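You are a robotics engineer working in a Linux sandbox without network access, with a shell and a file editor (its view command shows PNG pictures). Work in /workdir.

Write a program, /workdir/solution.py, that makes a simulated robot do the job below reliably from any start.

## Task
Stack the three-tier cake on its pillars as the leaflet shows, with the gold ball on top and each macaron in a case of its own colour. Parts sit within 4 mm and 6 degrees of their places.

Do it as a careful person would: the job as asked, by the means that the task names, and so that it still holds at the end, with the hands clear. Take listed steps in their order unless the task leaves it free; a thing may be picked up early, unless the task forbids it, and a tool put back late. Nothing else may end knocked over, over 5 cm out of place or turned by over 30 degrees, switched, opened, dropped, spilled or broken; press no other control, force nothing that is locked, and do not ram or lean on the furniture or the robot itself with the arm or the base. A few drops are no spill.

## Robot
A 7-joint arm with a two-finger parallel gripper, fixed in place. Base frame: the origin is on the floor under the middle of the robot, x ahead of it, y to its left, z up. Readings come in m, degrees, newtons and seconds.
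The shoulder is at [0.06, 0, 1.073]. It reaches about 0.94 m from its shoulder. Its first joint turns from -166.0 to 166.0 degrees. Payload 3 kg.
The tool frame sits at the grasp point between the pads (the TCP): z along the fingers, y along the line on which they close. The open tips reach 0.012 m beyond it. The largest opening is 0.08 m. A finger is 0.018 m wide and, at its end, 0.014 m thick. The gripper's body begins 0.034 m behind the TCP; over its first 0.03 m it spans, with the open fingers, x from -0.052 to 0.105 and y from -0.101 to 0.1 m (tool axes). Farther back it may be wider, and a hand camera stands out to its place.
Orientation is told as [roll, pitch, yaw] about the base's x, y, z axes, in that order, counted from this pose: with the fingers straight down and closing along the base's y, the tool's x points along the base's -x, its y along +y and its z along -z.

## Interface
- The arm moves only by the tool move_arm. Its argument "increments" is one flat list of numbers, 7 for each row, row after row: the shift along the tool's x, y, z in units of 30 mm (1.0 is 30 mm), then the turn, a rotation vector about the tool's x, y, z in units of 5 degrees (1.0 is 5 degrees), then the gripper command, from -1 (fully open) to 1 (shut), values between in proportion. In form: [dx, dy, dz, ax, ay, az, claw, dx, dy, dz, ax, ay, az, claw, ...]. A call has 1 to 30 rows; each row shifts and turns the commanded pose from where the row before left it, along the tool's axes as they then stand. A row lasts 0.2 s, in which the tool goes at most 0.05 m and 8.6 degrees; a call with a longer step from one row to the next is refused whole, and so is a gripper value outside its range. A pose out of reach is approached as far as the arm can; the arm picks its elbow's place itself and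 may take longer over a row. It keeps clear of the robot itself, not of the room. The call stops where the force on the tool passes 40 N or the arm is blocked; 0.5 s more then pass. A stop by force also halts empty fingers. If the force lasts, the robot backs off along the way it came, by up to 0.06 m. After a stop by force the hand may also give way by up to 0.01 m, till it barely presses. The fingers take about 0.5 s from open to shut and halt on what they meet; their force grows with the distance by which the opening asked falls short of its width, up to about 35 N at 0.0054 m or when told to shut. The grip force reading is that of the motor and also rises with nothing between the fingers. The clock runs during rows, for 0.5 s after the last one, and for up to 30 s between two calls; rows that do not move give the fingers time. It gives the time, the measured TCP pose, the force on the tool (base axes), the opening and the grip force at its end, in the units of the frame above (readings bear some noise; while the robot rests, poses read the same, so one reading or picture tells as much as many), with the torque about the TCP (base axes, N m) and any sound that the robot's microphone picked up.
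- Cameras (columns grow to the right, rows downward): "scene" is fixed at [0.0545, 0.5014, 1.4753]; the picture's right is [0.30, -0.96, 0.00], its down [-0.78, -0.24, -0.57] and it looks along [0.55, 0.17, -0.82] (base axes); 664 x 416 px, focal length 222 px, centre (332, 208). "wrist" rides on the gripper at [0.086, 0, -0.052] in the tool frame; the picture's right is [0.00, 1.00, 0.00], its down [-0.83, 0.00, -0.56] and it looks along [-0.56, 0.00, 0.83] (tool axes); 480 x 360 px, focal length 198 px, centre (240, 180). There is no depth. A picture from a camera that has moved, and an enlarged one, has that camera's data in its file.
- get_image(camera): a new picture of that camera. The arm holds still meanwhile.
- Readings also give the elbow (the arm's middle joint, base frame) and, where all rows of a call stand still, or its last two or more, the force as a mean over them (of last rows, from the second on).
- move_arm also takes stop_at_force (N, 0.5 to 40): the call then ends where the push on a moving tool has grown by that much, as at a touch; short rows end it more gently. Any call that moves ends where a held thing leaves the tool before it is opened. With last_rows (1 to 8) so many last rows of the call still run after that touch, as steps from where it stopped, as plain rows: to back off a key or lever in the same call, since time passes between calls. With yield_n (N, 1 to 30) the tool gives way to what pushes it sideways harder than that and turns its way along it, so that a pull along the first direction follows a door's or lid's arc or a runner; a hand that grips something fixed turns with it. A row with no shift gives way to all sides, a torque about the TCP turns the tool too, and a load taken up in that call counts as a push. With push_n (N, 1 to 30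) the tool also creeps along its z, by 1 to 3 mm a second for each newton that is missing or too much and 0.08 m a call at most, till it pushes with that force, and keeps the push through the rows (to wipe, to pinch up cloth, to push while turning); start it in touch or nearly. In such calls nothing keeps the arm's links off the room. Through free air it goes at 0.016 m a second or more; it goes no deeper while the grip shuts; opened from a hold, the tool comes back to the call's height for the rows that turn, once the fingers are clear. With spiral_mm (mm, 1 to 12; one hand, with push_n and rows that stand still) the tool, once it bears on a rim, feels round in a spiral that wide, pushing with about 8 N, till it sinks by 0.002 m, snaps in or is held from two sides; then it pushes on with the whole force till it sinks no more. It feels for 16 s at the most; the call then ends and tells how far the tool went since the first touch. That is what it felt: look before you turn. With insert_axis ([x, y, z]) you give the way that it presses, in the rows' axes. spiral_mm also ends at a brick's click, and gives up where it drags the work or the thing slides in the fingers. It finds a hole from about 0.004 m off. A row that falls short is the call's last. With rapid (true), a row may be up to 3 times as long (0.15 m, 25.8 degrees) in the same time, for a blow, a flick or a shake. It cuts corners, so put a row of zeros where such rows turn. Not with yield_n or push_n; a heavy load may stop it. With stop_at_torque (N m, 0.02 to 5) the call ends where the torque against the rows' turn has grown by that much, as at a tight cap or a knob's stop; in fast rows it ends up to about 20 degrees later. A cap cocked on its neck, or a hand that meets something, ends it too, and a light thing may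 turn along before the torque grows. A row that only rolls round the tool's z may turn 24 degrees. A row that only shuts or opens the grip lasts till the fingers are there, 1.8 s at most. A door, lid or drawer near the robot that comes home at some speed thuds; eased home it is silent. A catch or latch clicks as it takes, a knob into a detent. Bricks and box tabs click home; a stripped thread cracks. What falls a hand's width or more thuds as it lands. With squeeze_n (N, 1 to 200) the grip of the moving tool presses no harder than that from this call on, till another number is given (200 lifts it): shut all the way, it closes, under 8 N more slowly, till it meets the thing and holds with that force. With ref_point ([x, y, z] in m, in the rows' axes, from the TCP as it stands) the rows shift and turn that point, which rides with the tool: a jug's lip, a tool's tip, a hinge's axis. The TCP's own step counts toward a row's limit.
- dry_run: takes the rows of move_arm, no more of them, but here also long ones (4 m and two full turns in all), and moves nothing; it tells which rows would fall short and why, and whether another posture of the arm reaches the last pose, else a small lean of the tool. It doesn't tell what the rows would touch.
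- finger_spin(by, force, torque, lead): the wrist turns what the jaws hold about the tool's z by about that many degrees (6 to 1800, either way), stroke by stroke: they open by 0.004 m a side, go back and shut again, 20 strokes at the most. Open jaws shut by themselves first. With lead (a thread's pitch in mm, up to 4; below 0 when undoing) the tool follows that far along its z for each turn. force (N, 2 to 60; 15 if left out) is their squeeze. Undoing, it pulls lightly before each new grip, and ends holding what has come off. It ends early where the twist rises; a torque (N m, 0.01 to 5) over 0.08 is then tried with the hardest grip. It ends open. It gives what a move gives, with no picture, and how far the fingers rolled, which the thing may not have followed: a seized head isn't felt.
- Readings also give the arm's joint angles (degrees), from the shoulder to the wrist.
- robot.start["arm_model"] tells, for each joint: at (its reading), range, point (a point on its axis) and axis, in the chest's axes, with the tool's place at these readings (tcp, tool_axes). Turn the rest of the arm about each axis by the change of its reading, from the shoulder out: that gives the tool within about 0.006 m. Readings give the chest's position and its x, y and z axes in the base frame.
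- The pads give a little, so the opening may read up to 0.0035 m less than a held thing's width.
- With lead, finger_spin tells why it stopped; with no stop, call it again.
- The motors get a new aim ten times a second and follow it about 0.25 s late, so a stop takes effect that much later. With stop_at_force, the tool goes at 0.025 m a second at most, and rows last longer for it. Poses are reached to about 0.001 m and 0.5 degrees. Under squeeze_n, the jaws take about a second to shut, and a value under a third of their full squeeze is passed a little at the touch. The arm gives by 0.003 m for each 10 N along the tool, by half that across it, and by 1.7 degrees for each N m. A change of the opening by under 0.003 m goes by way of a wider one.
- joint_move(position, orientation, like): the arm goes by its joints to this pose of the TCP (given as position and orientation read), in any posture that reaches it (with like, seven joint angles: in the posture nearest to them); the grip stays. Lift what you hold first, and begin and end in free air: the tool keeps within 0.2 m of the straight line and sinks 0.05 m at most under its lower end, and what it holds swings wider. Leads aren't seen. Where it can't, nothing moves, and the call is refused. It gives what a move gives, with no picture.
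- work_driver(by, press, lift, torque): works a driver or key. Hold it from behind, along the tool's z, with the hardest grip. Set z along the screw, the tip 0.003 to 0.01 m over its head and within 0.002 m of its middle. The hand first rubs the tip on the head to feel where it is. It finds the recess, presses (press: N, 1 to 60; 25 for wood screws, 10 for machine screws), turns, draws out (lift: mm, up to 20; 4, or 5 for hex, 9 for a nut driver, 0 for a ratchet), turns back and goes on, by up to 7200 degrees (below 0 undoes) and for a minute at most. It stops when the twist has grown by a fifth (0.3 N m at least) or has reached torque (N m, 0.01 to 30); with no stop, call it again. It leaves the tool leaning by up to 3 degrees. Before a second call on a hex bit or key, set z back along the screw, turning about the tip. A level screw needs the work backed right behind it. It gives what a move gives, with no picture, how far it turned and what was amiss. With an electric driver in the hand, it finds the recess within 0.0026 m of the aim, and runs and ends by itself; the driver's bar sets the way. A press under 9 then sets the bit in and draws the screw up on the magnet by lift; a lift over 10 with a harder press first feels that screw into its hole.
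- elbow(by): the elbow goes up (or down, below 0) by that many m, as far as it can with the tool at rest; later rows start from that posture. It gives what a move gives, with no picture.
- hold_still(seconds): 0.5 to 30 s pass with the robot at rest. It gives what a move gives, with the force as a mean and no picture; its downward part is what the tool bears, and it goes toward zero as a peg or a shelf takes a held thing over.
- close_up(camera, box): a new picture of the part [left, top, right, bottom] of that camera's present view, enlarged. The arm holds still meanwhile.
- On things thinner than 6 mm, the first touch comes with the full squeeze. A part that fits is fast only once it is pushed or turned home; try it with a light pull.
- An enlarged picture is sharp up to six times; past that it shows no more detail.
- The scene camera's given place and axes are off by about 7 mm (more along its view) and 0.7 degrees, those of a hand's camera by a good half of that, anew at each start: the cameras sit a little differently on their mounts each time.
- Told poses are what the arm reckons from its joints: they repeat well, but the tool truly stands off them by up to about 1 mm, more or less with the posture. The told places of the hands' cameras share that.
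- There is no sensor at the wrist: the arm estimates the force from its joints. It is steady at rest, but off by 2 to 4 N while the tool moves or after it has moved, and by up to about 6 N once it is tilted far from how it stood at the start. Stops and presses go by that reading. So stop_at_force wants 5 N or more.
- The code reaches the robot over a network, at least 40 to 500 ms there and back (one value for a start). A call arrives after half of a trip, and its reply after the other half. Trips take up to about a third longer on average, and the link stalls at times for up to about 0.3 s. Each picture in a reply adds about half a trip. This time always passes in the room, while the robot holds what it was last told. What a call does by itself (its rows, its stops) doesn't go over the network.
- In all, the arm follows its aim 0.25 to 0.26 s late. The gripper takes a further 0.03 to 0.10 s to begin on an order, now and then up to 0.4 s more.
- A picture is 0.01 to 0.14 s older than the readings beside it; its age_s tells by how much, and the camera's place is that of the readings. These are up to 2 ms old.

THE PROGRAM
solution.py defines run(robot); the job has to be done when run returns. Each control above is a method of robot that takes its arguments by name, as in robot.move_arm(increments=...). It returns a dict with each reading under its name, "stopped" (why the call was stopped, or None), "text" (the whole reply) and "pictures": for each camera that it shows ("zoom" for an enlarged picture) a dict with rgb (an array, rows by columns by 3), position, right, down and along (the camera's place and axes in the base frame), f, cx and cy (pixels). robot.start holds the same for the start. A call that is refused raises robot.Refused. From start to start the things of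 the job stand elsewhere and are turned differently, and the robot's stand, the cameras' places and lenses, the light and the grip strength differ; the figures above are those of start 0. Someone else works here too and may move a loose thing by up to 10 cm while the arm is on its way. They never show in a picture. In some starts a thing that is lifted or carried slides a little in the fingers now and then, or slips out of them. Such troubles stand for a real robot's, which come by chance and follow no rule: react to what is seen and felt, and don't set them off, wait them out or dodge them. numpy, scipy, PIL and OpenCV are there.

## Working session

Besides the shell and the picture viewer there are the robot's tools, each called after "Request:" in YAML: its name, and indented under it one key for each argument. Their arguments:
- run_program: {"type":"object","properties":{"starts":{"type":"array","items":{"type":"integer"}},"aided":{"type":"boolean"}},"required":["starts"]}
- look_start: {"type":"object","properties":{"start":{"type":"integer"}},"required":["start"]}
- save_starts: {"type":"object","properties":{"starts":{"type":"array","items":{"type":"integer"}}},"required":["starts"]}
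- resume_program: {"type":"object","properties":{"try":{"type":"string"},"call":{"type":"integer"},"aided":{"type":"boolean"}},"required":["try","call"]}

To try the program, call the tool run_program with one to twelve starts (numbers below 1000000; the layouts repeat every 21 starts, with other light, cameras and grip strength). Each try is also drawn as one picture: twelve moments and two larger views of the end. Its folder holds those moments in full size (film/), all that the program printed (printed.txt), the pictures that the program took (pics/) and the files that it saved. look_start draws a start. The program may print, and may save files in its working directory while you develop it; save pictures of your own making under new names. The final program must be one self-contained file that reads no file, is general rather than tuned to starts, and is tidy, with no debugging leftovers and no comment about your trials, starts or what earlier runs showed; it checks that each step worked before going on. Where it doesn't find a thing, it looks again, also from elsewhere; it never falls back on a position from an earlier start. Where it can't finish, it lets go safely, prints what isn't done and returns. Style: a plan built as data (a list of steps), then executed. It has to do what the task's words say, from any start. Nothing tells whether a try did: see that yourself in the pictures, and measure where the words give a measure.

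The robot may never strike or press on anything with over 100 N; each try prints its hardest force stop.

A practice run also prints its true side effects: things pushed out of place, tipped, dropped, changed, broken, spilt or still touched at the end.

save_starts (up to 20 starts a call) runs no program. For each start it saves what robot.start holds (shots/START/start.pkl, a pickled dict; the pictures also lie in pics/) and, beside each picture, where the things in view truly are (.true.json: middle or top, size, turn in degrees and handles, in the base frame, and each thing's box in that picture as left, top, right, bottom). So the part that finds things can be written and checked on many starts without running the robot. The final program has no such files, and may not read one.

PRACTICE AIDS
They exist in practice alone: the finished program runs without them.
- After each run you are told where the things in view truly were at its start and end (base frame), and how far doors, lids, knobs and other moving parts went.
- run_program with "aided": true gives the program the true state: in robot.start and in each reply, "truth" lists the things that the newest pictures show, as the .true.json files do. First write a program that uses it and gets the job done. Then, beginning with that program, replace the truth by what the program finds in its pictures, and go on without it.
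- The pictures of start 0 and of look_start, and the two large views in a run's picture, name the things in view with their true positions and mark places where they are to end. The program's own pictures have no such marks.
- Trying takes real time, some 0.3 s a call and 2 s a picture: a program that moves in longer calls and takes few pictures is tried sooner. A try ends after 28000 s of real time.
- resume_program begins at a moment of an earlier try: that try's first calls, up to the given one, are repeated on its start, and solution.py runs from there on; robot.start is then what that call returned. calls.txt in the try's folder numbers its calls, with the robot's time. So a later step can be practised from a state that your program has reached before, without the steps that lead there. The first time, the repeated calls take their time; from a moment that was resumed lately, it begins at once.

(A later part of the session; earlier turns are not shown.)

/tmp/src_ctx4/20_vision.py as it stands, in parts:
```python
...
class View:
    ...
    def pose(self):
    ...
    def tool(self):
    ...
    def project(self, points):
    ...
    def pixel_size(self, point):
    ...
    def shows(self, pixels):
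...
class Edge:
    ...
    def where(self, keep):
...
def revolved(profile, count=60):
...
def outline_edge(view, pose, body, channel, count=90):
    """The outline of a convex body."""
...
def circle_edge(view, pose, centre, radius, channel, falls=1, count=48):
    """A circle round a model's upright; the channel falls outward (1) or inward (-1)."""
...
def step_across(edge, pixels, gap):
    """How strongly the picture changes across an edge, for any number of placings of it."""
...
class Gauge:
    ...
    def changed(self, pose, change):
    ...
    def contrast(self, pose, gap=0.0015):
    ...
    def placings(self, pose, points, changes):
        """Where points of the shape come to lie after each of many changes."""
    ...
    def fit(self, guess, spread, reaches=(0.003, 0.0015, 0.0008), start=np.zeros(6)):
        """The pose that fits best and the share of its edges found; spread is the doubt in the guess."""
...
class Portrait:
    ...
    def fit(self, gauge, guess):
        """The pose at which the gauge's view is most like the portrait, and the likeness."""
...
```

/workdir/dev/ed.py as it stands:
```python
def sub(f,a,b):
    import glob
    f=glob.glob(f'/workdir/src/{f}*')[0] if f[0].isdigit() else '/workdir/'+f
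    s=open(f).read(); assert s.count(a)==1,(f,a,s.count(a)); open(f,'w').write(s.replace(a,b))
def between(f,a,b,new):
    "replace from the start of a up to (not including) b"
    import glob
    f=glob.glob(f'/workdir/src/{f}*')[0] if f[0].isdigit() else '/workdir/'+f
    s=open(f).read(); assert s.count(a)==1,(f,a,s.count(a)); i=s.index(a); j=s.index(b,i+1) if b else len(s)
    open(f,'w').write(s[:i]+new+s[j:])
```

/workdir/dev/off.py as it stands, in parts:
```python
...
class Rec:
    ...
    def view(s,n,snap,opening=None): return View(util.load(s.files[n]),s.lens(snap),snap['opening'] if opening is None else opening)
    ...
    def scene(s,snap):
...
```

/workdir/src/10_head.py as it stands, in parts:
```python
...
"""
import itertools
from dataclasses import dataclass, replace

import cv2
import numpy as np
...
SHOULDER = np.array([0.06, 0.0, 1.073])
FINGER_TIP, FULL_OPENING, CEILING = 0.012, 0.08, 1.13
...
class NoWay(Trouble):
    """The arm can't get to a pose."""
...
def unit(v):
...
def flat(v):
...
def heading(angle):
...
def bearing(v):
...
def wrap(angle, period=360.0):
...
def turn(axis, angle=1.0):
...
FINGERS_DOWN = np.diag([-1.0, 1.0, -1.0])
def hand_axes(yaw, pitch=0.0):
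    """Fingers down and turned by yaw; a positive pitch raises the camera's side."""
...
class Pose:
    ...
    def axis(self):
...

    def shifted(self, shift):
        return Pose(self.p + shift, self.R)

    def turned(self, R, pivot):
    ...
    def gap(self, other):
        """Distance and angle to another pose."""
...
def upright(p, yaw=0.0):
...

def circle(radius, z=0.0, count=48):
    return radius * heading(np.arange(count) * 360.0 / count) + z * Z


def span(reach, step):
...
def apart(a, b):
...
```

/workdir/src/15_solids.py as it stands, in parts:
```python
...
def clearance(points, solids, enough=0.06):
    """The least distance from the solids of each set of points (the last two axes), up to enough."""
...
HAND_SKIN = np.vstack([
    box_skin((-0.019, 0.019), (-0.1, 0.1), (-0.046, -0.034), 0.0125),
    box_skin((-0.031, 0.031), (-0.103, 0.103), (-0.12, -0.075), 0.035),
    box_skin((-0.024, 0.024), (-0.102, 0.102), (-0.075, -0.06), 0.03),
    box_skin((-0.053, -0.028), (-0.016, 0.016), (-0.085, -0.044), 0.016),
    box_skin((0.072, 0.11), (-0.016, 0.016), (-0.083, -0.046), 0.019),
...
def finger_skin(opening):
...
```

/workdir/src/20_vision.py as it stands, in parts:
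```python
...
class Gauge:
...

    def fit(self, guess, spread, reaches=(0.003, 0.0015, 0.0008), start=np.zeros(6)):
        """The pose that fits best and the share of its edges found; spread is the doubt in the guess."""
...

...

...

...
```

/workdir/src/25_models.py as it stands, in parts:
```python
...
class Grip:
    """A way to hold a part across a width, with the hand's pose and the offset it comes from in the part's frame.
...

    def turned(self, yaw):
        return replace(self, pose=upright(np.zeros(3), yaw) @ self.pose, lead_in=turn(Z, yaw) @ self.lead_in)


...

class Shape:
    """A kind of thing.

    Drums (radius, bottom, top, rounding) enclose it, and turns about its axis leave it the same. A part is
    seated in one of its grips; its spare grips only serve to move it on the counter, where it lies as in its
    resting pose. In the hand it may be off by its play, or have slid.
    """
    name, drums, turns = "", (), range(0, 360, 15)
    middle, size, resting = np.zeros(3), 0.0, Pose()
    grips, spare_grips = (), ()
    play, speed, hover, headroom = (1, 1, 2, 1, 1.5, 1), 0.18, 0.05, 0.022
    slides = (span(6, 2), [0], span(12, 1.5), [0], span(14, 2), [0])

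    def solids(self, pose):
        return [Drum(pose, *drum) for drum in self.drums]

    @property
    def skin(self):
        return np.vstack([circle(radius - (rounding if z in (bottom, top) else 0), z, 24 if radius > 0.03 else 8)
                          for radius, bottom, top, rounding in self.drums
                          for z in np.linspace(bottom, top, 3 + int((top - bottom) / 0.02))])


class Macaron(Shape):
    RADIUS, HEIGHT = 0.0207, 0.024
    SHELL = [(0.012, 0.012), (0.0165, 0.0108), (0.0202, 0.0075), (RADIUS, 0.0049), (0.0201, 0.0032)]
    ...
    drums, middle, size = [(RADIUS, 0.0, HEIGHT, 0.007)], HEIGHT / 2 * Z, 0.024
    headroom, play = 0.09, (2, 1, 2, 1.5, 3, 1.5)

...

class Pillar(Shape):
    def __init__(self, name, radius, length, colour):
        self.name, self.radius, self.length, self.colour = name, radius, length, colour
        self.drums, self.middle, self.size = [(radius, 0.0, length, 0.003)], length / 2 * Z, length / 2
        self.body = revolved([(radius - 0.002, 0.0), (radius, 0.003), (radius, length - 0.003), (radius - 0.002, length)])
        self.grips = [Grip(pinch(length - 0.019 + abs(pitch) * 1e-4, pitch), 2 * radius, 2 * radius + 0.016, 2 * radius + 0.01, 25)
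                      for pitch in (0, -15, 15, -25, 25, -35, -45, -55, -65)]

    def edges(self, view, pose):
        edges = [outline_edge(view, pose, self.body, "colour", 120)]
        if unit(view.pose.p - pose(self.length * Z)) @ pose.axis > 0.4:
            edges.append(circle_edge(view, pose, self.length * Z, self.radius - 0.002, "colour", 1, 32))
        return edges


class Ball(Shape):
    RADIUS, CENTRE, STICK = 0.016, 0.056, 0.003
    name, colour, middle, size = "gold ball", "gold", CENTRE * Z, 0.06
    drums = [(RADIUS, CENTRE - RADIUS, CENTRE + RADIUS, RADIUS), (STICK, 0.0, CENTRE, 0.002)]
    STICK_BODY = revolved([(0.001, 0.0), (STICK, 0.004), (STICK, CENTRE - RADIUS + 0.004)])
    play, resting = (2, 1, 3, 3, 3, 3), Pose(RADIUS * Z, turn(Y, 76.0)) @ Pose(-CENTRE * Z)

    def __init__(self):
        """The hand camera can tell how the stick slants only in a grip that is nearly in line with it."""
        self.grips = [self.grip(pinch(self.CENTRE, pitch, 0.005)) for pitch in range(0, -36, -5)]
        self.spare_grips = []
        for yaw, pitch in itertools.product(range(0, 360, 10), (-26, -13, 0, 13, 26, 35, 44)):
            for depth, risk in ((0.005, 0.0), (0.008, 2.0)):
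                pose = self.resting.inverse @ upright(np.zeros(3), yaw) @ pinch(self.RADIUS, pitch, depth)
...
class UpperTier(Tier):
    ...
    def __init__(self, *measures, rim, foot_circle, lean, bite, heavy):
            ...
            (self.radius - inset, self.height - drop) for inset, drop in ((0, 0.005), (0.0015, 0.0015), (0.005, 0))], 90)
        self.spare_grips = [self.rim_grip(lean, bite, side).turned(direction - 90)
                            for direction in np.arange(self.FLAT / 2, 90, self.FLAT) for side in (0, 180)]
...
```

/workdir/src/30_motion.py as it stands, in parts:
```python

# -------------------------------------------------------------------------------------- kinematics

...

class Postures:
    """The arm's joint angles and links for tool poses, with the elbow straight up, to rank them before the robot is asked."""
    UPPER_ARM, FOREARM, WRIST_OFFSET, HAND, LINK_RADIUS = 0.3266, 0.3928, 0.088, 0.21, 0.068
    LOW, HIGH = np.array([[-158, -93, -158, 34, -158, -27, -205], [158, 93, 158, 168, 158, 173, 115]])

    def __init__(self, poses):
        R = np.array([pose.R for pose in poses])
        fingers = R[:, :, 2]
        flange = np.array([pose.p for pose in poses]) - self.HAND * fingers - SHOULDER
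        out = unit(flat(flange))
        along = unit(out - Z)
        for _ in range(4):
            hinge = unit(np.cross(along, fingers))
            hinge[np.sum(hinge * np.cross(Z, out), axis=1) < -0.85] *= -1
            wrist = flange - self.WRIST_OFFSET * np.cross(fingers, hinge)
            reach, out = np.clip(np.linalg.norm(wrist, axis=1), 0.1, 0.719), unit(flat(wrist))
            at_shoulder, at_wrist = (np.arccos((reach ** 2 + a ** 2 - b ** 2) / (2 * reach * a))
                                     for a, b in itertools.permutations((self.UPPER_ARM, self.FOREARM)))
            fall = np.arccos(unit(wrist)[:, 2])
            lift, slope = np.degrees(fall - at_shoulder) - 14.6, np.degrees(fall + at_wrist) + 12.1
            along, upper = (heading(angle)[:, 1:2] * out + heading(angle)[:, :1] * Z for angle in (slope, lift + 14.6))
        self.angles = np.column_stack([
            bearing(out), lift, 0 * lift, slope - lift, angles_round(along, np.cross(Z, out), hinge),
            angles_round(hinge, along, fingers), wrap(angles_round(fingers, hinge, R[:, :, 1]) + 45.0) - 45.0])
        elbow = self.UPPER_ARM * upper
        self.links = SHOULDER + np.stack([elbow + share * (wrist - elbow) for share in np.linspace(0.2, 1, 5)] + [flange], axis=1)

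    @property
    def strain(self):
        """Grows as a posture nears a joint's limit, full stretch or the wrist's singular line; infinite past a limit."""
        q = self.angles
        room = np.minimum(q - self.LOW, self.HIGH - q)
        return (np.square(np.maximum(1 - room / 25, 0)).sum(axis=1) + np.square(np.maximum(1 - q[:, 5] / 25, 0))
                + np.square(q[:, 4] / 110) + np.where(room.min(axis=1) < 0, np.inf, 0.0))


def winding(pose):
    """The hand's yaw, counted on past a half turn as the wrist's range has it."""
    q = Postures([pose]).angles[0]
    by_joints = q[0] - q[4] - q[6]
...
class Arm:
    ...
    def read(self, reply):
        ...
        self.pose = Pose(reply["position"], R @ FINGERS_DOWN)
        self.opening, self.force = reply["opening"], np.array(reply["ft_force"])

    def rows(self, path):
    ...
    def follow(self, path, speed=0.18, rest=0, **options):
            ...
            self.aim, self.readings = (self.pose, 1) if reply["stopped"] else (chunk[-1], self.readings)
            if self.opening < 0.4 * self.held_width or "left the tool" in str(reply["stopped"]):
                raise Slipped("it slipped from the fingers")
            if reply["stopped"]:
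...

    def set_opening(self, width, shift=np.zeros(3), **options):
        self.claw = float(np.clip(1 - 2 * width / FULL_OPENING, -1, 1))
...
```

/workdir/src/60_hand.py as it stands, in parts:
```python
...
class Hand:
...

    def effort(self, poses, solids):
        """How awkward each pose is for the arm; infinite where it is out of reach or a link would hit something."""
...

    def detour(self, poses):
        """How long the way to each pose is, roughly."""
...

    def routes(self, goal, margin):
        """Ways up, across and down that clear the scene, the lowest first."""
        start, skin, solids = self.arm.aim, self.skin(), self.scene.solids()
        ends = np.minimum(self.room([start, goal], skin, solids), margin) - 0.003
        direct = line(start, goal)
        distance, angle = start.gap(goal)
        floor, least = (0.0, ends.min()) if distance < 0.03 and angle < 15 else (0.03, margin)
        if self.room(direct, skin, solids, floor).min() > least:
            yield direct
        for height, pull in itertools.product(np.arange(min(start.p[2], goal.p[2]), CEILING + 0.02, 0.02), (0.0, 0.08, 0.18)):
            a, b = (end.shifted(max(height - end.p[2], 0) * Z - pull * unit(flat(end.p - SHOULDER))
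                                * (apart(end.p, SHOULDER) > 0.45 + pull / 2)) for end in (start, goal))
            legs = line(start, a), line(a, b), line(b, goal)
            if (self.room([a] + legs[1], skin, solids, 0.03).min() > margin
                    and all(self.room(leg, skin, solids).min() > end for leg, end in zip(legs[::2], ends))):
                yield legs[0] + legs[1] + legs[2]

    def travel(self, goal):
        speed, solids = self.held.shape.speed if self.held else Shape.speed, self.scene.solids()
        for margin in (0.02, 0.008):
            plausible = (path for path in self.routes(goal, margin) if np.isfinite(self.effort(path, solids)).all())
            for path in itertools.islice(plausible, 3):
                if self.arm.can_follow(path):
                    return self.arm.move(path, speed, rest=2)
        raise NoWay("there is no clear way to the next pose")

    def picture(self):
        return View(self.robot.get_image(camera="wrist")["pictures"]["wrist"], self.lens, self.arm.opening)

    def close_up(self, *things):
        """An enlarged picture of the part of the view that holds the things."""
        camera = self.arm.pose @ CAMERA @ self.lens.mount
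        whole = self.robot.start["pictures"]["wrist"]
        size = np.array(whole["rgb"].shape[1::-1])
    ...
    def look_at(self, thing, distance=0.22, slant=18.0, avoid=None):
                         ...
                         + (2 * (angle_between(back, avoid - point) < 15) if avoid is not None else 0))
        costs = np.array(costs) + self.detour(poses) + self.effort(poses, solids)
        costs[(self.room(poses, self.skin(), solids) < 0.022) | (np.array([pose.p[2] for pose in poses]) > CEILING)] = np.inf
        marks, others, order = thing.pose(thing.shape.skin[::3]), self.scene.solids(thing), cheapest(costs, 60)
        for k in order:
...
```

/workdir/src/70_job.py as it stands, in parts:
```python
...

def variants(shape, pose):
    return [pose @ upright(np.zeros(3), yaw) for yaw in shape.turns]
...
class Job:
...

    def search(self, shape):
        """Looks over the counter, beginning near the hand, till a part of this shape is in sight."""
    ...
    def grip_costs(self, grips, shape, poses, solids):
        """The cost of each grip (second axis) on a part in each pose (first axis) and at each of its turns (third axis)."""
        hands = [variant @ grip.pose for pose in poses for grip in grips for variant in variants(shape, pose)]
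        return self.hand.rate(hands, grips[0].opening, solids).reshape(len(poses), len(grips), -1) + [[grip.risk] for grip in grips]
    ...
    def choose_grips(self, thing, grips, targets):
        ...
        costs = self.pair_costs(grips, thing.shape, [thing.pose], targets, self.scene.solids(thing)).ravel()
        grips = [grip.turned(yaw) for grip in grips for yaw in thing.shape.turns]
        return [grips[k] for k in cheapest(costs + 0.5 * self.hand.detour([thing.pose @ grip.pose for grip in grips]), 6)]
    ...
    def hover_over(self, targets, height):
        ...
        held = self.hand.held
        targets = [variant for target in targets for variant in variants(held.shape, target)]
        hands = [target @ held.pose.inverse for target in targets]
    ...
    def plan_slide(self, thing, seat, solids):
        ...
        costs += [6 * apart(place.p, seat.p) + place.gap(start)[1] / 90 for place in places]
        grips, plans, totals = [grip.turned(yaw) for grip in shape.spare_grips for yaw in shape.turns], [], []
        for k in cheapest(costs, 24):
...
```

```bash
cd /workdir && cp -r src /tmp/src_017 && python3 - <<'E'
exec(open('/workdir/dev/ed.py').read())
between('30','class Postures:','def winding','''class Postures:
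    """The arm's joint angles and links for tool poses, to rank them before the robot is asked.

    The elbow is straight over the line from shoulder to wrist, or swivelled round it; the angles hold for the former.
    """
    UPPER_ARM, FOREARM, WRIST_OFFSET, HAND, LINK_RADIUS = 0.3266, 0.3928, 0.088, 0.21, 0.06
    SHOULDER_BEND, WRIST_BEND = 14.6, 12.1
    FOREARM_BALLS = ((0.37, 0.0), (0.3, 0.0), (0.22, 0.0), (0.15, 0.05), (0.075, 0.06), (0.0, 0.075), (0.0, 0.0))
    LOW, HIGH = np.array([[-158, -93, -158, 34, -158, -27, -205], [158, 93, 158, 168, 158, 173, 115]])

    def __init__(self, poses, swivel=0.0):
        R = np.array([pose.R for pose in poses])
        fingers = R[:, :, 2]
        wrist = flange = np.array([pose.p for pose in poses]) - self.HAND * fingers - SHOULDER
        for _ in range(4):
            reach, out = np.clip(np.linalg.norm(wrist, axis=1), 0.1, 0.719), unit(wrist)
            at_shoulder, at_wrist = (np.degrees(np.arccos((reach ** 2 + a ** 2 - b ** 2) / (2 * reach * a)))
                                     for a, b in itertools.permutations((self.UPPER_ARM, self.FOREARM)))
            side = spun(unit(np.cross(Z, out)), out, swivel)
            along = spun(out, side, at_wrist + self.WRIST_BEND)
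            hinge = unit(np.cross(along, fingers))
            hinge[np.sum(hinge * side, axis=1) < -0.85] *= -1
            wrist = flange - self.WRIST_OFFSET * np.cross(fingers, hinge)
        lift = np.degrees(np.arccos(out[:, 2])) - at_shoulder - self.SHOULDER_BEND
        self.angles = np.column_stack([
            bearing(out), lift, 0 * lift, at_shoulder + at_wrist + self.SHOULDER_BEND + self.WRIST_BEND, angles_round(along, side, hinge),
            angles_round(hinge, along, fingers), wrap(angles_round(fingers, hinge, R[:, :, 1]) + 45.0) - 45.0])
        self.links = SHOULDER + np.stack([wrist - back * along + aside * hinge for back, aside in self.FOREARM_BALLS] + [flange], axis=1)

    @property
    def strain(self):
        """Grows as a posture nears a joint's limit, full stretch or the wrist's singular line; infinite past a limit."""
        q = self.angles
        room = np.minimum(q - self.LOW, self.HIGH - q)
        return (np.square(np.maximum(1 - room / 25, 0)).sum(axis=1) + 4 * np.square(np.maximum(1 - np.abs(q[:, 5]) / 25, 0))
                + np.square(q[:, 4] / 110) + np.where(room.min(axis=1) < 0, np.inf, 0.0))


''')
sub('30','''class Postures:''','''def spun(a, axis, angles):
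    """Directions turned about axes that are square to them."""
    cos, sin, _ = heading(angles).T[..., None]
    return cos * a + sin * np.cross(axis, a)


class Postures:''')
sub('30','''        self.opening, self.force = reply["opening"], np.array(reply["ft_force"])
''','''        self.opening, self.joints = reply["opening"], np.array(reply["joint angles"])
        self.force = np.array(reply["ft_force"])
''')
sub('30','''            if self.opening < 0.4 * self.held_width or "left the tool" in str(reply["stopped"]):
''','''            if self.held_width and (self.opening < 0.4 * self.held_width or "left the tool" in str(reply["stopped"])):
''')
sub('30','''    def set_opening(''','''    def right_elbow(self, by_joints):
        """Undoes the swivel that the elbow gathers on the way; going by the joints does it fully, but sways the tool."""
        if abs(self.joints[2]) < 20:
            return
        like = Postures([self.aim]).angles[0]
        if by_joints and np.abs(like - self.joints)[3:].max() < 45:
            orientation = Rotation.from_matrix(self.aim.R @ FINGERS_DOWN).as_euler("xyz", degrees=True)
            with suppress(self.robot.Refused):
                self.read(self.robot.joint_move(position=self.aim.p.tolist(), orientation=orientation.tolist(), like=like.tolist()))
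                self.aim, self.readings = self.pose, 1
        else:
            with suppress(self.robot.Refused):
                self.read(self.robot.elbow(by=0.3))

    def set_opening(''')
sub('10','import itertools\n','import itertools\nfrom contextlib import suppress\n')
between('60','    def effort','    def detour','''    def elbow_room(self, poses, solids):
        """How far the arm's links stay from the solids and the counter, however the elbow swivels on the way."""
        links = np.concatenate([Postures(poses, swivel).links for swivel in (-30, 0, 30)], axis=1)
        return np.minimum(clearance(links, solids, 0.12), self.scene.above_counter(links).min(axis=1)) - Postures.LINK_RADIUS

    def rate(self, poses, opening, solids):
        """The cost of working in each pose with the fingers at an opening."""
        costs = Postures(poses).strain + np.square(np.degrees(np.arccos(np.clip([-pose.axis[2] for pose in poses], -1, 1))) / 45)
        for gauge, least, ample in ((lambda left: self.room(left, finger_skin(opening), solids, -0.001), 0.001, 0.008),
                                    (lambda left: self.room(left, HAND_SKIN, solids), 0.003, 0.025),
                                    (lambda left: self.elbow_room(left, solids), 0.005, 0.04)):
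            left = np.flatnonzero(np.isfinite(costs))
            if len(left):
                room = gauge([poses[k] for k in left])
                costs[left] += np.where(room > least, 3 * np.square(np.maximum(1 - room / ample, 0)), np.inf)
        return costs

''')
between('60','    def routes','    def picture','''    def routes(self, goal, margin):
        """Ways that clear the scene: the straight one, and the lowest ones up, across and down, some of them bowed."""
        start, skin, solids = self.arm.aim, self.skin(), self.scene.solids()

        def room(poses, floor=0.0):
            return np.minimum(self.room(poses, skin, solids, floor), self.elbow_room(poses, solids))

        ends = np.minimum(room([start, goal]), margin) - 0.003
        direct = line(start, goal)
        distance, angle = start.gap(goal)
        floor, least = (0.0, ends.min()) if distance < 0.03 and angle < 15 else (0.03, margin)
        if room(direct, floor).min() > least:
            yield direct
        for pull in (0.0, 0.08, -0.06, 0.18):
            for height in np.arange(min(start.p[2], goal.p[2]), CEILING + 0.02, 0.02):
                a, b = (end.shifted(max(height - end.p[2], 0) * Z - pull * unit(flat(end.p - SHOULDER))
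                                    * (0.45 < apart(end.p, SHOULDER) - pull / 2 < 0.8 or pull > 0.1 < apart(end.p, SHOULDER) - 0.7)) for end in (start, goal))
                legs = line(start, a), line(a, b), line(b, goal)
                if room([a] + legs[1], 0.03).min() > margin and all(room(leg).min() > end for leg, end in zip(legs[::2], ends)):
                    yield legs[0] + legs[1] + legs[2]
                    break

    def travel(self, goal):
        """Goes to a pose; ways that strain the arm are tried last."""
        arm, speed = self.arm, self.held.shape.speed if self.held else Shape.speed
        for margin, easy in ((0.02, True), (0.008, True), (0.012, False)):
            for path in self.routes(goal, margin):
                if np.isfinite(Postures(path).strain).all() == easy and arm.can_follow(path):
                    arm.move(path, speed, rest=2)
                    return arm.right_elbow(not self.held and self.room([goal], self.skin(), self.scene.solids())[0] > 0.04)
        raise NoWay("there is no clear way to the next pose")

''')
sub('60','''                a, b = (end.shifted(max(height - end.p[2], 0) * Z - pull * unit(flat(end.p - SHOULDER))
                                    * (0.45 < apart(end.p, SHOULDER) - pull / 2 < 0.8 or pull > 0.1 < apart(end.p, SHOULDER) - 0.7)) for end in (start, goal))
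''','''                a, b = (raised(end, height, pull) for end in (start, goal))
''')
sub('60','''        ends = np.minimum(room([start, goal]), margin) - 0.003
''','''        def raised(end, height, pull):
            radius = apart(end.p, SHOULDER)
            outward = np.clip(radius - pull, min(radius, 0.42), max(radius, 0.68)) - radius
            return end.shifted(max(height - end.p[2], 0) * Z + outward * unit(flat(end.p - SHOULDER)))

        ends = np.minimum(room([start, goal]), margin) - 0.003
''')
sub('60','''        costs = np.array(costs) + self.detour(poses) + self.effort(poses, solids)
        costs[(self.room(poses, self.skin(), solids) < 0.022) | (np.array([pose.p[2] for pose in poses]) > CEILING)] = np.inf
''','''        costs = np.array(costs) + self.detour(poses) + Postures(poses).strain
        room = np.minimum(self.room(poses, self.skin(), solids), self.elbow_room(poses, solids))
        costs[(room < 0.022) | (np.array([pose.p[2] for pose in poses]) > CEILING)] = np.inf
''')
E
cat > /tmp/t8.py <<'E'
exec(open('/workdir/dev/off.py').read())
new=Postures
g={}; exec(open('/tmp/src_017/10_head.py').read()+open('/tmp/src_017/30_motion.py').read(),g)
rng=np.random.default_rng(0)
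P=[Pose(flat(SHOULDER)+rng.uniform(.4,.8)*heading(rng.uniform(0,100))+rng.uniform(.76,1.1)*Z,turn(heading(rng.uniform(0,360)),rng.uniform(0,45))@hand_axes(rng.uniform(0,360))) for _ in range(500)]
a,b=new(P),g['Postures'](P); ok=np.isfinite(b.strain)&(b.angles[:,5]>15)
print(np.percentile(np.abs(wrap(a.angles-b.angles))[ok],[50,95,100],axis=0).round(1))
E
python3 /tmp/t8.py; python3 dev/t_plan.py
```

```text
[[ 0.  0.  0.  0.  0.  0.  0.]
 [ 0.  0.  0.  0.  1.  0.  1.]
 [ 1.  1.  0.  3. 10.  0. 10.]]
0 mid [-350.   69.] top [-297. -124.] grips 6 top ->[552. -85.] drag -93 to [-275. -154.] turn -8 q [136. -61.  21.] grips 4 5
   ball [396. -14.] grips 6 gold->[552. -85.] grips 3 2
1 mid [-263.   79.] top [-378.  -88.] grips 6 top ->[-431. -134.] drag -99 to [-234. -153.] turn 0 q [137. -69.  18.] grips 2 3
   ball [ 458. -101.] grips 6 gold->[544. -92.] grips 2 2
2 mid [-284.   54.] top [-254. -131.] grips 6 top ->[552. -57.] drag -82 to [-208. -154.] turn -15 q [132. -58.  22.] grips 4 4
   ball [218.  35.] grips 6 gold->[544. -49.] grips 3 3
3 mid [-272.   58.] top [-298. -128.] grips 6 top ->[-424.  184.] drag -137 to [-362. -154.] turn 15 q [139. -58.  23.] grips 2 4
   ball [168. 230.] grips 5 gold->[-276.  -35.] grips 3 2
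4 mid [-334.   80.] top [-365. -103.] grips 6 top ->[559. -92.] drag -124 to [-290. -153.] turn 8 q [138. -58.  23.] grips 2 4
   ball [312. -44.] grips 3 0
5 mid [-331.   64.] top [-331. -122.] grips 6 top ->[544. -92.] drag -93 to [-256. -154.] turn 0 q [140. -73.  17.] grips 2 4
   ball [349.  19.] grips 6 gold->[544. -78.] grips 3 2
6 mid [-259.   69.] top [-355. -106.] grips 6 top ->[552. -85.] drag -121 to [-319. -153.] turn 8 q [135. -57.  23.] grips 2 3
   ball [326. 233.] grips 6 gold->[-269.  -85.] grips 3 2
7 mid [-308.   85.] top [-286. -101.] grips 6 top ->[544. -92.] drag -120 to [-293. -154.] turn 8 q [139. -62.  21.] grips 2 5
   ball [259. 290.] grips 5 gold->[-269.  -85.] grips 3 3
8 mid [-342.   79.] top [-295.  -95.] grips 6 top ->[559. -78.] drag -102 to [-237. -154.] turn 8 q [142. -75.  17.] grips 2 5
   ball [323. 247.] grips 6 gold->[559. -78.] grips 2 2
9 mid [-298.   80.] top [-250. -135.] grips 6 top ->[530. -92.] drag -98 to [-283. -155.] turn 0 q [124. -51.  23.] grips 4 5
   ball [378.  22.] grips 6 gold->[523. -85.] grips 3 2
```

```bash
cd /workdir && python3 - <<'E'
exec(open('/workdir/dev/ed.py').read())
sub('10','from dataclasses import dataclass, replace\n','from dataclasses import dataclass, replace\nfrom functools import cached_property\n')
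sub('10','''def circle(radius''','''def spin(yaw):
    return upright(np.zeros(3), yaw)


def circle(radius''')
sub('10','''    def shifted(self, shift):''','''    @property
    def unspun(self):
        """The same axis, with y level."""
        return Pose(self.p, turn(Z, bearing(self.axis)) @ turn(Y, self.lean))

    def shifted(self, shift):''')
sub('25','''    def turned(self, yaw):
        return replace(self, pose=upright(np.zeros(3), yaw) @ self.pose, lead_in=turn(Z, yaw) @ self.lead_in)
''','''    def moved(self, by):
        return replace(self, pose=by @ self.pose, lead_in=by.R @ self.lead_in)
''')
between('25','class Shape:','    def solids','''class Shape:
    """A kind of thing, of which the job has a count.

    Drums (radius, bottom, top, rounding) enclose it. Turns about its axis leave it the same, and so does turning it
    over where it is reversible. A part is seated in one of its grips; its spare grips only serve to move it on the
    counter, where it lies as in its resting pose. In the hand it may be off by its play, or have slid.
    """
    name, count, drums, turns, reversible = "", 1, (), range(0, 360, 15), False
    middle, size, resting = np.zeros(3), 0.0, Pose()
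    grips, spare_grips = (), ()
    play, speed, hover, headroom = (1, 1, 2, 1, 1.5, 1), 0.18, 0.05, 0.022
    slides = (span(6, 2), [0], span(12, 1.5), [0], span(14, 2), [0])

    @cached_property
    def symmetries(self):
        sides = [Pose()] + [Pose(2 * self.middle, turn(Y, 180))] * self.reversible
        return [side @ spin(yaw) for side in sides for yaw in self.turns]

    def variants(self, pose):
        return [pose @ symmetry for symmetry in self.symmetries]

    def all_of(self, grips):
        return [grip.moved(symmetry) for grip in grips for symmetry in self.symmetries]

''')
sub('25','''    @property
    def skin(self):''','''    @cached_property
    def skin(self):''')
sub('25','''    headroom, play = 0.09,''','''    count, reversible, headroom, play = 2, True, 0.09,''')
between('25','class Pillar','class Ball','''class Pillar(Shape):
    count, reversible = 4, True
    slides = (span(6, 2), [0], span(27, 1.5), [0], span(14, 2), [0])

    def __init__(self, name, radius, length, colour):
        self.name, self.radius, self.length, self.colour = name, radius, length, colour
        self.drums, self.middle, self.size = [(radius, 0.0, length, 0.003)], length / 2 * Z, length / 2
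        self.body = revolved([(radius - 0.002, 0.0), (radius, 0.003), (radius, length - 0.003), (radius - 0.002, length)])
        self.resting = Pose(radius * Z, turn(Y, 90)) @ Pose(-self.middle)
        self.grips = [self.grip(pinch(length - 0.019 + abs(pitch) * 1e-4, pitch)) for pitch in (0, -15, 15, -25, 25, -35, -45)]
        self.grips += [self.shallow_grip(length - 0.022, pitch) for pitch in (-45, 65)]
        self.spare_grips = [self.shallow_grip(share * length, pitch) for share in (0.25, 0.5, 0.75) for pitch in (-90, -75, -60, -45, 65)]

    def grip(self, pose, risk=0.0):
        return Grip(pose, 2 * self.radius, 2 * self.radius + 0.013, 2 * self.radius + 0.01, 25, risk=risk)

    def shallow_grip(self, height, pitch):
        """A grip that keeps the fingers' corners off the counter on which the pillar lies."""
        along, across, _ = np.abs(heading(pitch))
        return self.grip(pinch(height, pitch, FINGER_TIP + (0.0013 + 0.009 * along - self.radius) / across), 1.5)

    def edges(self, view, pose):
        ends = [circle_edge(view, pose, z * Z, self.radius - 0.002, "colour", 1, 32) for z, side in ((0.0, -1), (self.length, 1))
                if side * unit(view.pose.p - pose(z * Z)) @ pose.axis > 0.4]
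        return [outline_edge(view, pose, self.body, "colour", 120)] + ends


''')
import re,glob
for f in glob.glob('/workdir/src/*.py'):
    s=open(f).read()
    if not f.endswith('10_head.py'): s=s.replace('upright(np.zeros(3), ','spin(')
    s=s.replace('.turned(direction - 90)','.moved(spin(direction - 90))')
    open(f,'w').write(s)
between('70','def variants','# ------','')
sub('70','for variant in variants(shape, pose)]','for variant in shape.variants(pose)]')
sub('70','grips = [grip.turned(yaw) for grip in grips for yaw in thing.shape.turns]','grips = thing.shape.all_of(grips)')
sub('70','for variant in variants(held.shape, target)]','for variant in held.shape.variants(target)]')
sub('70','[grip.turned(yaw) for grip in shape.spare_grips for yaw in shape.turns], [], []','shape.all_of(shape.spare_grips), [], []')
between('20','    def search(self','    def fit(self, guess, spread','''    def best(self, guess, changes, gap):
        """The change at which the edges meet the most contrast."""
        score = np.zeros(len(changes))
        for edge in self.edges(guess):
            edge = edge.where(slice(None, None, 2))
            pixels = edge.view.project(self.placings(guess, edge.points, changes))
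            steps = step_across(edge, pixels, max(gap / edge.view.pixel_size(guess(self.shape.middle)), 1.0))
            score += np.sum(np.tanh(steps / 0.35) * edge.view.shows(pixels), axis=1)
        return changes[score.argmax()]

    def search(self, guess, ranges, gap):
        return self.best(guess, np.array(list(itertools.product(*ranges)), float), gap)

    def hunt(self, guess, spread, gaps=(0.003, 0.002, 0.0012), trials=2000):
        """The pose near a guess that ever finer random trials lead to."""
        for k, gap in enumerate(gaps):
            changes = np.vstack([np.zeros(6), np.random.default_rng(k).normal(size=(trials, 6)) * spread / 2 ** k])
            guess = self.changed(guess, self.best(guess, changes, gap))
        return guess

''')
E
grep -n "def spun" -A3 src/30_motion.py; python3 dev/t_plan.py | head -4; grep -h "check 0\|check 1" runs/01[57]_start*/log.txt | awk '{print $4}' | sort -n | head -12 | tr '\n' ' '
```

```text
13:def spun(a, axis, angles):
14-    """Directions turned about axes that are square to them."""
15-    cos, sin, _ = heading(angles).T[..., None]
16-    return cos * a + sin * np.cross(axis, a)
0 mid [-350.   69.] top [-297. -124.] grips 6 top ->[552. -85.] drag -93 to [-275. -154.] turn -8 q [136. -61.  21.] grips 4 5
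   ball [396. -14.] grips 6 gold->[552. -85.] grips 3 2
1 mid [-263.   79.] top [-378.  -88.] grips 6 top ->[-431. -134.] drag -99 to [-234. -153.] turn 0 q [137. -69.  18.] grips 2 4
   ball [ 458. -101.] grips 6 gold->[544. -92.] grips 2 1
0.46 0.46 0.48 0.48 0.49 0.49 0.5 0.51 0.52 0.52 0.54 0.55 
```

```bash
cd /workdir && grep -c "def hunt" src/20_vision.py && grep -n "symmetries\|shallow_grip" src/25_models.py | head -5 && for f in runs/01[57]_start*/log.txt; do awk '/== /{s=$4" "$5} / check [01]/{print s, $4}' $f; done | sort | awk '{k=$1" "$2; a[k]=a[k]" "$3} END{for(k in a) print k":"a[k]}' | cut -c1-150
```

```text
1
44:    def symmetries(self):
49:        return [pose @ symmetry for symmetry in self.symmetries]
52:        return [grip.moved(symmetry) for grip in grips for symmetry in self.symmetries]
96:        self.grips += [self.shallow_grip(length - 0.022, pitch) for pitch in (-45, 65)]
97:        self.spare_grips = [self.shallow_grip(share * length, pitch) for share in (0.25, 0.5, 0.75) for pitch in (-90, -75, -60, -45, 65)]
yellow macaron: 0.46 0.46 0.48 0.48 0.49 0.49 0.5 0.51 0.52 0.52 0.54 0.55 0.62 0.64 0.69 0.73 0.74 0.76 0.79 0.82 0.83 0.86 0.91
short pillar: 0.96 0.96 0.97 0.97 0.97 0.97 0.98 0.98 0.98 0.98 0.98 0.98 0.98 0.99 0.99 0.99 0.99 0.99 0.99 0.99 0.99 0.99 0.99 0.99 0.99 0.99 1.0 1.
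teal macaron: 0.63 0.65 0.68 0.68 0.69 0.7 0.71 0.74 0.75 0.76 0.76 0.78 0.8 0.81 0.81 0.82 0.83 0.87 0.87 0.87 0.91 0.93 0.94 0.94
gold ball: 0.57 0.81
long pillar: 0.93 0.94 0.94 0.95 0.95 0.96 0.96 0.97 0.97 0.97 0.97 0.97 0.97 0.97 0.98 0.98 0.98 0.98 0.98 0.98 0.98 0.98 0.98 0.98 0.98 0.98 0.98 0.
top tier: 0.89 0.9 0.93 0.95 0.95 0.96
pink macaron: 0.73 0.73 0.74 0.74 0.76 0.79 0.82 0.83 0.85 0.87 0.87 0.87 0.88 0.88 0.89 0.89 0.9 0.9 0.9 0.91 0.92 0.93 0.95
middle tier: 0.76 0.78 0.79 0.79 0.81 0.84 0.88
```

```bash
cd /workdir; ls; ls src dev; wc -l src/*.py; cat src/10_head.py src/15_solids.py
```

```text
__pycache__
dev
pics
runs
shots
solution.py
src
start0
dev:
ba.py
base.py
build.sh
cals.pkl
collect.py
dims.py
dims2.py
ed.py
mont.py
off.py
stats.py
t_cal.py
t_plan.py
trailer.py
util.py
x_elbow.py

src:
10_head.py
15_solids.py
20_vision.py
25_models.py
30_motion.py
40_find.py
50_scene.py
60_hand.py
70_job.py
  162 src/10_head.py
   78 src/15_solids.py
  326 src/20_vision.py
  308 src/25_models.py
  169 src/30_motion.py
  198 src/40_find.py
  108 src/50_scene.py
  126 src/60_hand.py
  414 src/70_job.py
 1889 total
"""Stacks the three-tier cake in the leaflet's order.

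The hand camera is calibrated on the bottom tier's sockets, every part is measured just before it is
gripped and again in the hand, and every placing is felt home and then checked in a picture.
Lengths are in metres, angles in degrees, and a part's origin is the middle of its underside.
"""
import itertools
from contextlib import suppress
from dataclasses import dataclass, replace
from functools import cached_property

import cv2
import numpy as np
from scipy.ndimage import gaussian_filter1d
from scipy.optimize import least_squares
from scipy.spatial.transform import Rotation

X, Y, Z = np.eye(3)

USUAL_COUNTER_HEIGHT = 0.74
SHOULDER = np.array([0.06, 0.0, 1.073])
FINGER_TIP, FULL_OPENING, CEILING = 0.012, 0.08, 1.13
OVERHANG = 0.045


class Trouble(Exception):
    """An attempt at a step has failed."""


class NoWay(Trouble):
    """The arm can't get to a pose."""


class Slipped(Trouble):
    """The held part has left the fingers."""


# ---------------------------------------------------------------------------------------- geometry

def unit(v):
    return v / np.maximum(np.linalg.norm(v, axis=-1, keepdims=True), 1e-12)


def flat(v):
    return np.asarray(v) * [1.0, 1.0, 0.0]


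def heading(angle):
    a = np.radians(angle)
    return np.stack([np.cos(a), np.sin(a), np.zeros_like(a)], axis=-1)


def bearing(v):
    return np.degrees(np.arctan2(v[..., 1], v[..., 0]))


def wrap(angle, period=360.0):
    return (angle + period / 2) % period - period / 2


def turn(axis, angle=1.0):
    return Rotation.from_rotvec(np.radians(angle) * np.asarray(axis, float)).as_matrix()


def turn_vector(R):
    return np.degrees(Rotation.from_matrix(R).as_rotvec())


def angle_between(a, b):
    return float(np.degrees(np.arccos(np.clip(unit(a) @ unit(b), -1.0, 1.0))))


def swing(a, b):
    """The smallest rotation that takes direction a to direction b."""
    return turn(unit(np.cross(a, b)), angle_between(a, b))


FINGERS_DOWN = np.diag([-1.0, 1.0, -1.0])


def hand_axes(yaw, pitch=0.0):
    """Fingers down and turned by yaw; a positive pitch raises the camera's side."""
    return turn(Z, yaw) @ FINGERS_DOWN @ turn(Y, pitch)


class Pose:
    def __init__(self, p=(0.0, 0.0, 0.0), R=np.eye(3)):
        self.p, self.R = np.array(p, float), np.array(R, float)

    def __matmul__(self, other):
        return Pose(self.p + self.R @ other.p, self.R @ other.R)

    def __call__(self, points):
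        return np.asarray(points) @ self.R.T + self.p

    @property
    def inverse(self):
        return Pose(-self.R.T @ self.p, self.R.T)

    @property
    def axis(self):
        return self.R[:, 2]

    @property
    def yaw(self):
        return float(bearing(swing(self.axis, Z) @ self.R[:, 0]))

    @property
    def lean(self):
        return angle_between(self.axis, Z)

    @property
    def unspun(self):
        """The same axis, with y level."""
        return Pose(self.p, turn(Z, bearing(self.axis)) @ turn(Y, self.lean))

    def shifted(self, shift):
        return Pose(self.p + shift, self.R)

    def turned(self, R, pivot):
        return Pose(pivot + R @ (self.p - pivot), R @ self.R)

    def toward(self, other, share):
        return Pose(self.p + share * (other.p - self.p), self.R @ turn(turn_vector(self.R.T @ other.R), share))

    def gap(self, other):
        """Distance and angle to another pose."""
        return float(np.linalg.norm(other.p - self.p)), float(np.linalg.norm(turn_vector(self.R.T @ other.R)))


def upright(p, yaw=0.0):
    return Pose(p, turn(Z, yaw))


def spin(yaw):
    return upright(np.zeros(3), yaw)


def circle(radius, z=0.0, count=48):
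    return radius * heading(np.arange(count) * 360.0 / count) + z * Z


def span(reach, step):
    return np.arange(-np.floor(reach / step), np.floor(reach / step) + 1) * step


def apart(a, b):
    return float(np.linalg.norm(flat(a - b)))


def cheapest(costs, count):
    """The numbers of the lowest costs that are finite."""
    return [k for k in np.argsort(costs)[:count] if np.isfinite(costs[k])]


CAMERA = Pose([0.086, 0.0, -0.052], np.array([[0, 1, 0], [-0.8274, 0, -0.5616], [-0.5616, 0, 0.8274]]).T)


def camera_at(position, axes):
    """The tool pose that puts the hand camera at a position."""
    return Pose(position - axes @ CAMERA.p, axes)


# ------------------------------------------------------------------------------------------ solids

def signed_distance(beyond):
    return np.sqrt(np.square(np.maximum(beyond, 0)).sum(axis=0)) + np.minimum(np.max(beyond, axis=0), 0)


class Drum:
    """A cylinder round a pose's upright, with rounded edges."""

    def __init__(self, pose, radius, bottom, top, rounding=0.0):
        self.centre, self.axis, self.rounding = pose((bottom + top) / 2 * Z), pose.axis, rounding
        self.radius, self.half = radius - rounding, (top - bottom) / 2 - rounding
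        self.size = np.hypot(radius, (top - bottom) / 2)

    def distance(self, points):
        d = points - self.centre
        along = d @ self.axis
        out = np.sqrt(np.maximum(np.einsum("...k,...k", d, d) - along ** 2, 0))
        return signed_distance(np.array([out - self.radius, np.abs(along) - self.half])) - self.rounding


class Block:
    def __init__(self, pose, low, high):
        self.centre, self.axes = pose(np.add(low, high) / 2), pose.R
        self.half = np.subtract(high, low) / 2
        self.size = np.linalg.norm(self.half)

    def distance(self, points):
        return signed_distance(np.moveaxis(np.abs((points - self.centre) @ self.axes) - self.half, -1, 0))


def clearance(points, solids, enough=0.06):
    """The least distance from the solids of each set of points (the last two axes), up to enough."""
    sets = points.reshape(-1, *points.shape[-2:])
    least = np.full(len(sets), enough)
    low, high = sets.min(axis=1), sets.max(axis=1)
    for solid in solids:
        near = np.linalg.norm(solid.centre - np.clip(solid.centre, low, high), axis=1) < solid.size + enough
        if near.any():
            least[near] = np.minimum(least[near], solid.distance(sets[near]).min(axis=1))
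    return least.reshape(points.shape[:-2])


def hidden(points, eye, solids, margin=-0.0007):
    """Whether the line of sight to each point comes nearer than the margin to a solid."""
    shares = np.linspace(0.0, 0.95, 40) ** 1.6
    return clearance(points[:, None] + shares[:, None] * (eye - points)[:, None], solids, 0.01) < margin


def box_skin(xs, ys, zs, spacing):
    axes = [np.linspace(lo, hi, max(2, int(np.ceil((hi - lo) / spacing)) + 1)) for lo, hi in (xs, ys, zs)]
    grid = np.array(list(itertools.product(*axes)))
    return grid[((grid == grid.min(axis=0)) | (grid == grid.max(axis=0))).any(axis=1)]


HAND_SKIN = np.vstack([
    box_skin((-0.019, 0.019), (-0.1, 0.1), (-0.046, -0.034), 0.0125),
    box_skin((-0.031, 0.031), (-0.103, 0.103), (-0.12, -0.075), 0.035),
    box_skin((-0.024, 0.024), (-0.102, 0.102), (-0.075, -0.06), 0.03),
    box_skin((-0.053, -0.028), (-0.016, 0.016), (-0.085, -0.044), 0.016),
    box_skin((0.072, 0.11), (-0.016, 0.016), (-0.083, -0.046), 0.019),
    box_skin((0.03, 0.072), (-0.006, 0.006), (-0.095, -0.07), 0.02),
    box_skin((-0.045, 0.045), (-0.1, 0.1), (-0.17, -0.12), 0.05),
])
FINGER_PROFILE = [(0.012, 0.0, 0.014), (0.003, 0.0, 0.014), (-0.006, 0.0, 0.014),
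                  (-0.015, 0.011, 0.021), (-0.024, 0.01, 0.026), (-0.034, 0.01, 0.026)]


def finger_skin(opening):
    return np.array([(x, side * (opening / 2 + y), z) for z, inner, outer in FINGER_PROFILE
                     for y in (inner, outer) for x in (-0.009, 0.0, 0.009) for side in (-1, 1)])



def finger_solids(pose, opening):
    return [Block(pose @ spin(side), (-0.009, opening / 2, -0.034), (0.009, opening / 2 + 0.02, FINGER_TIP))
            for side in (0, 180)]
```

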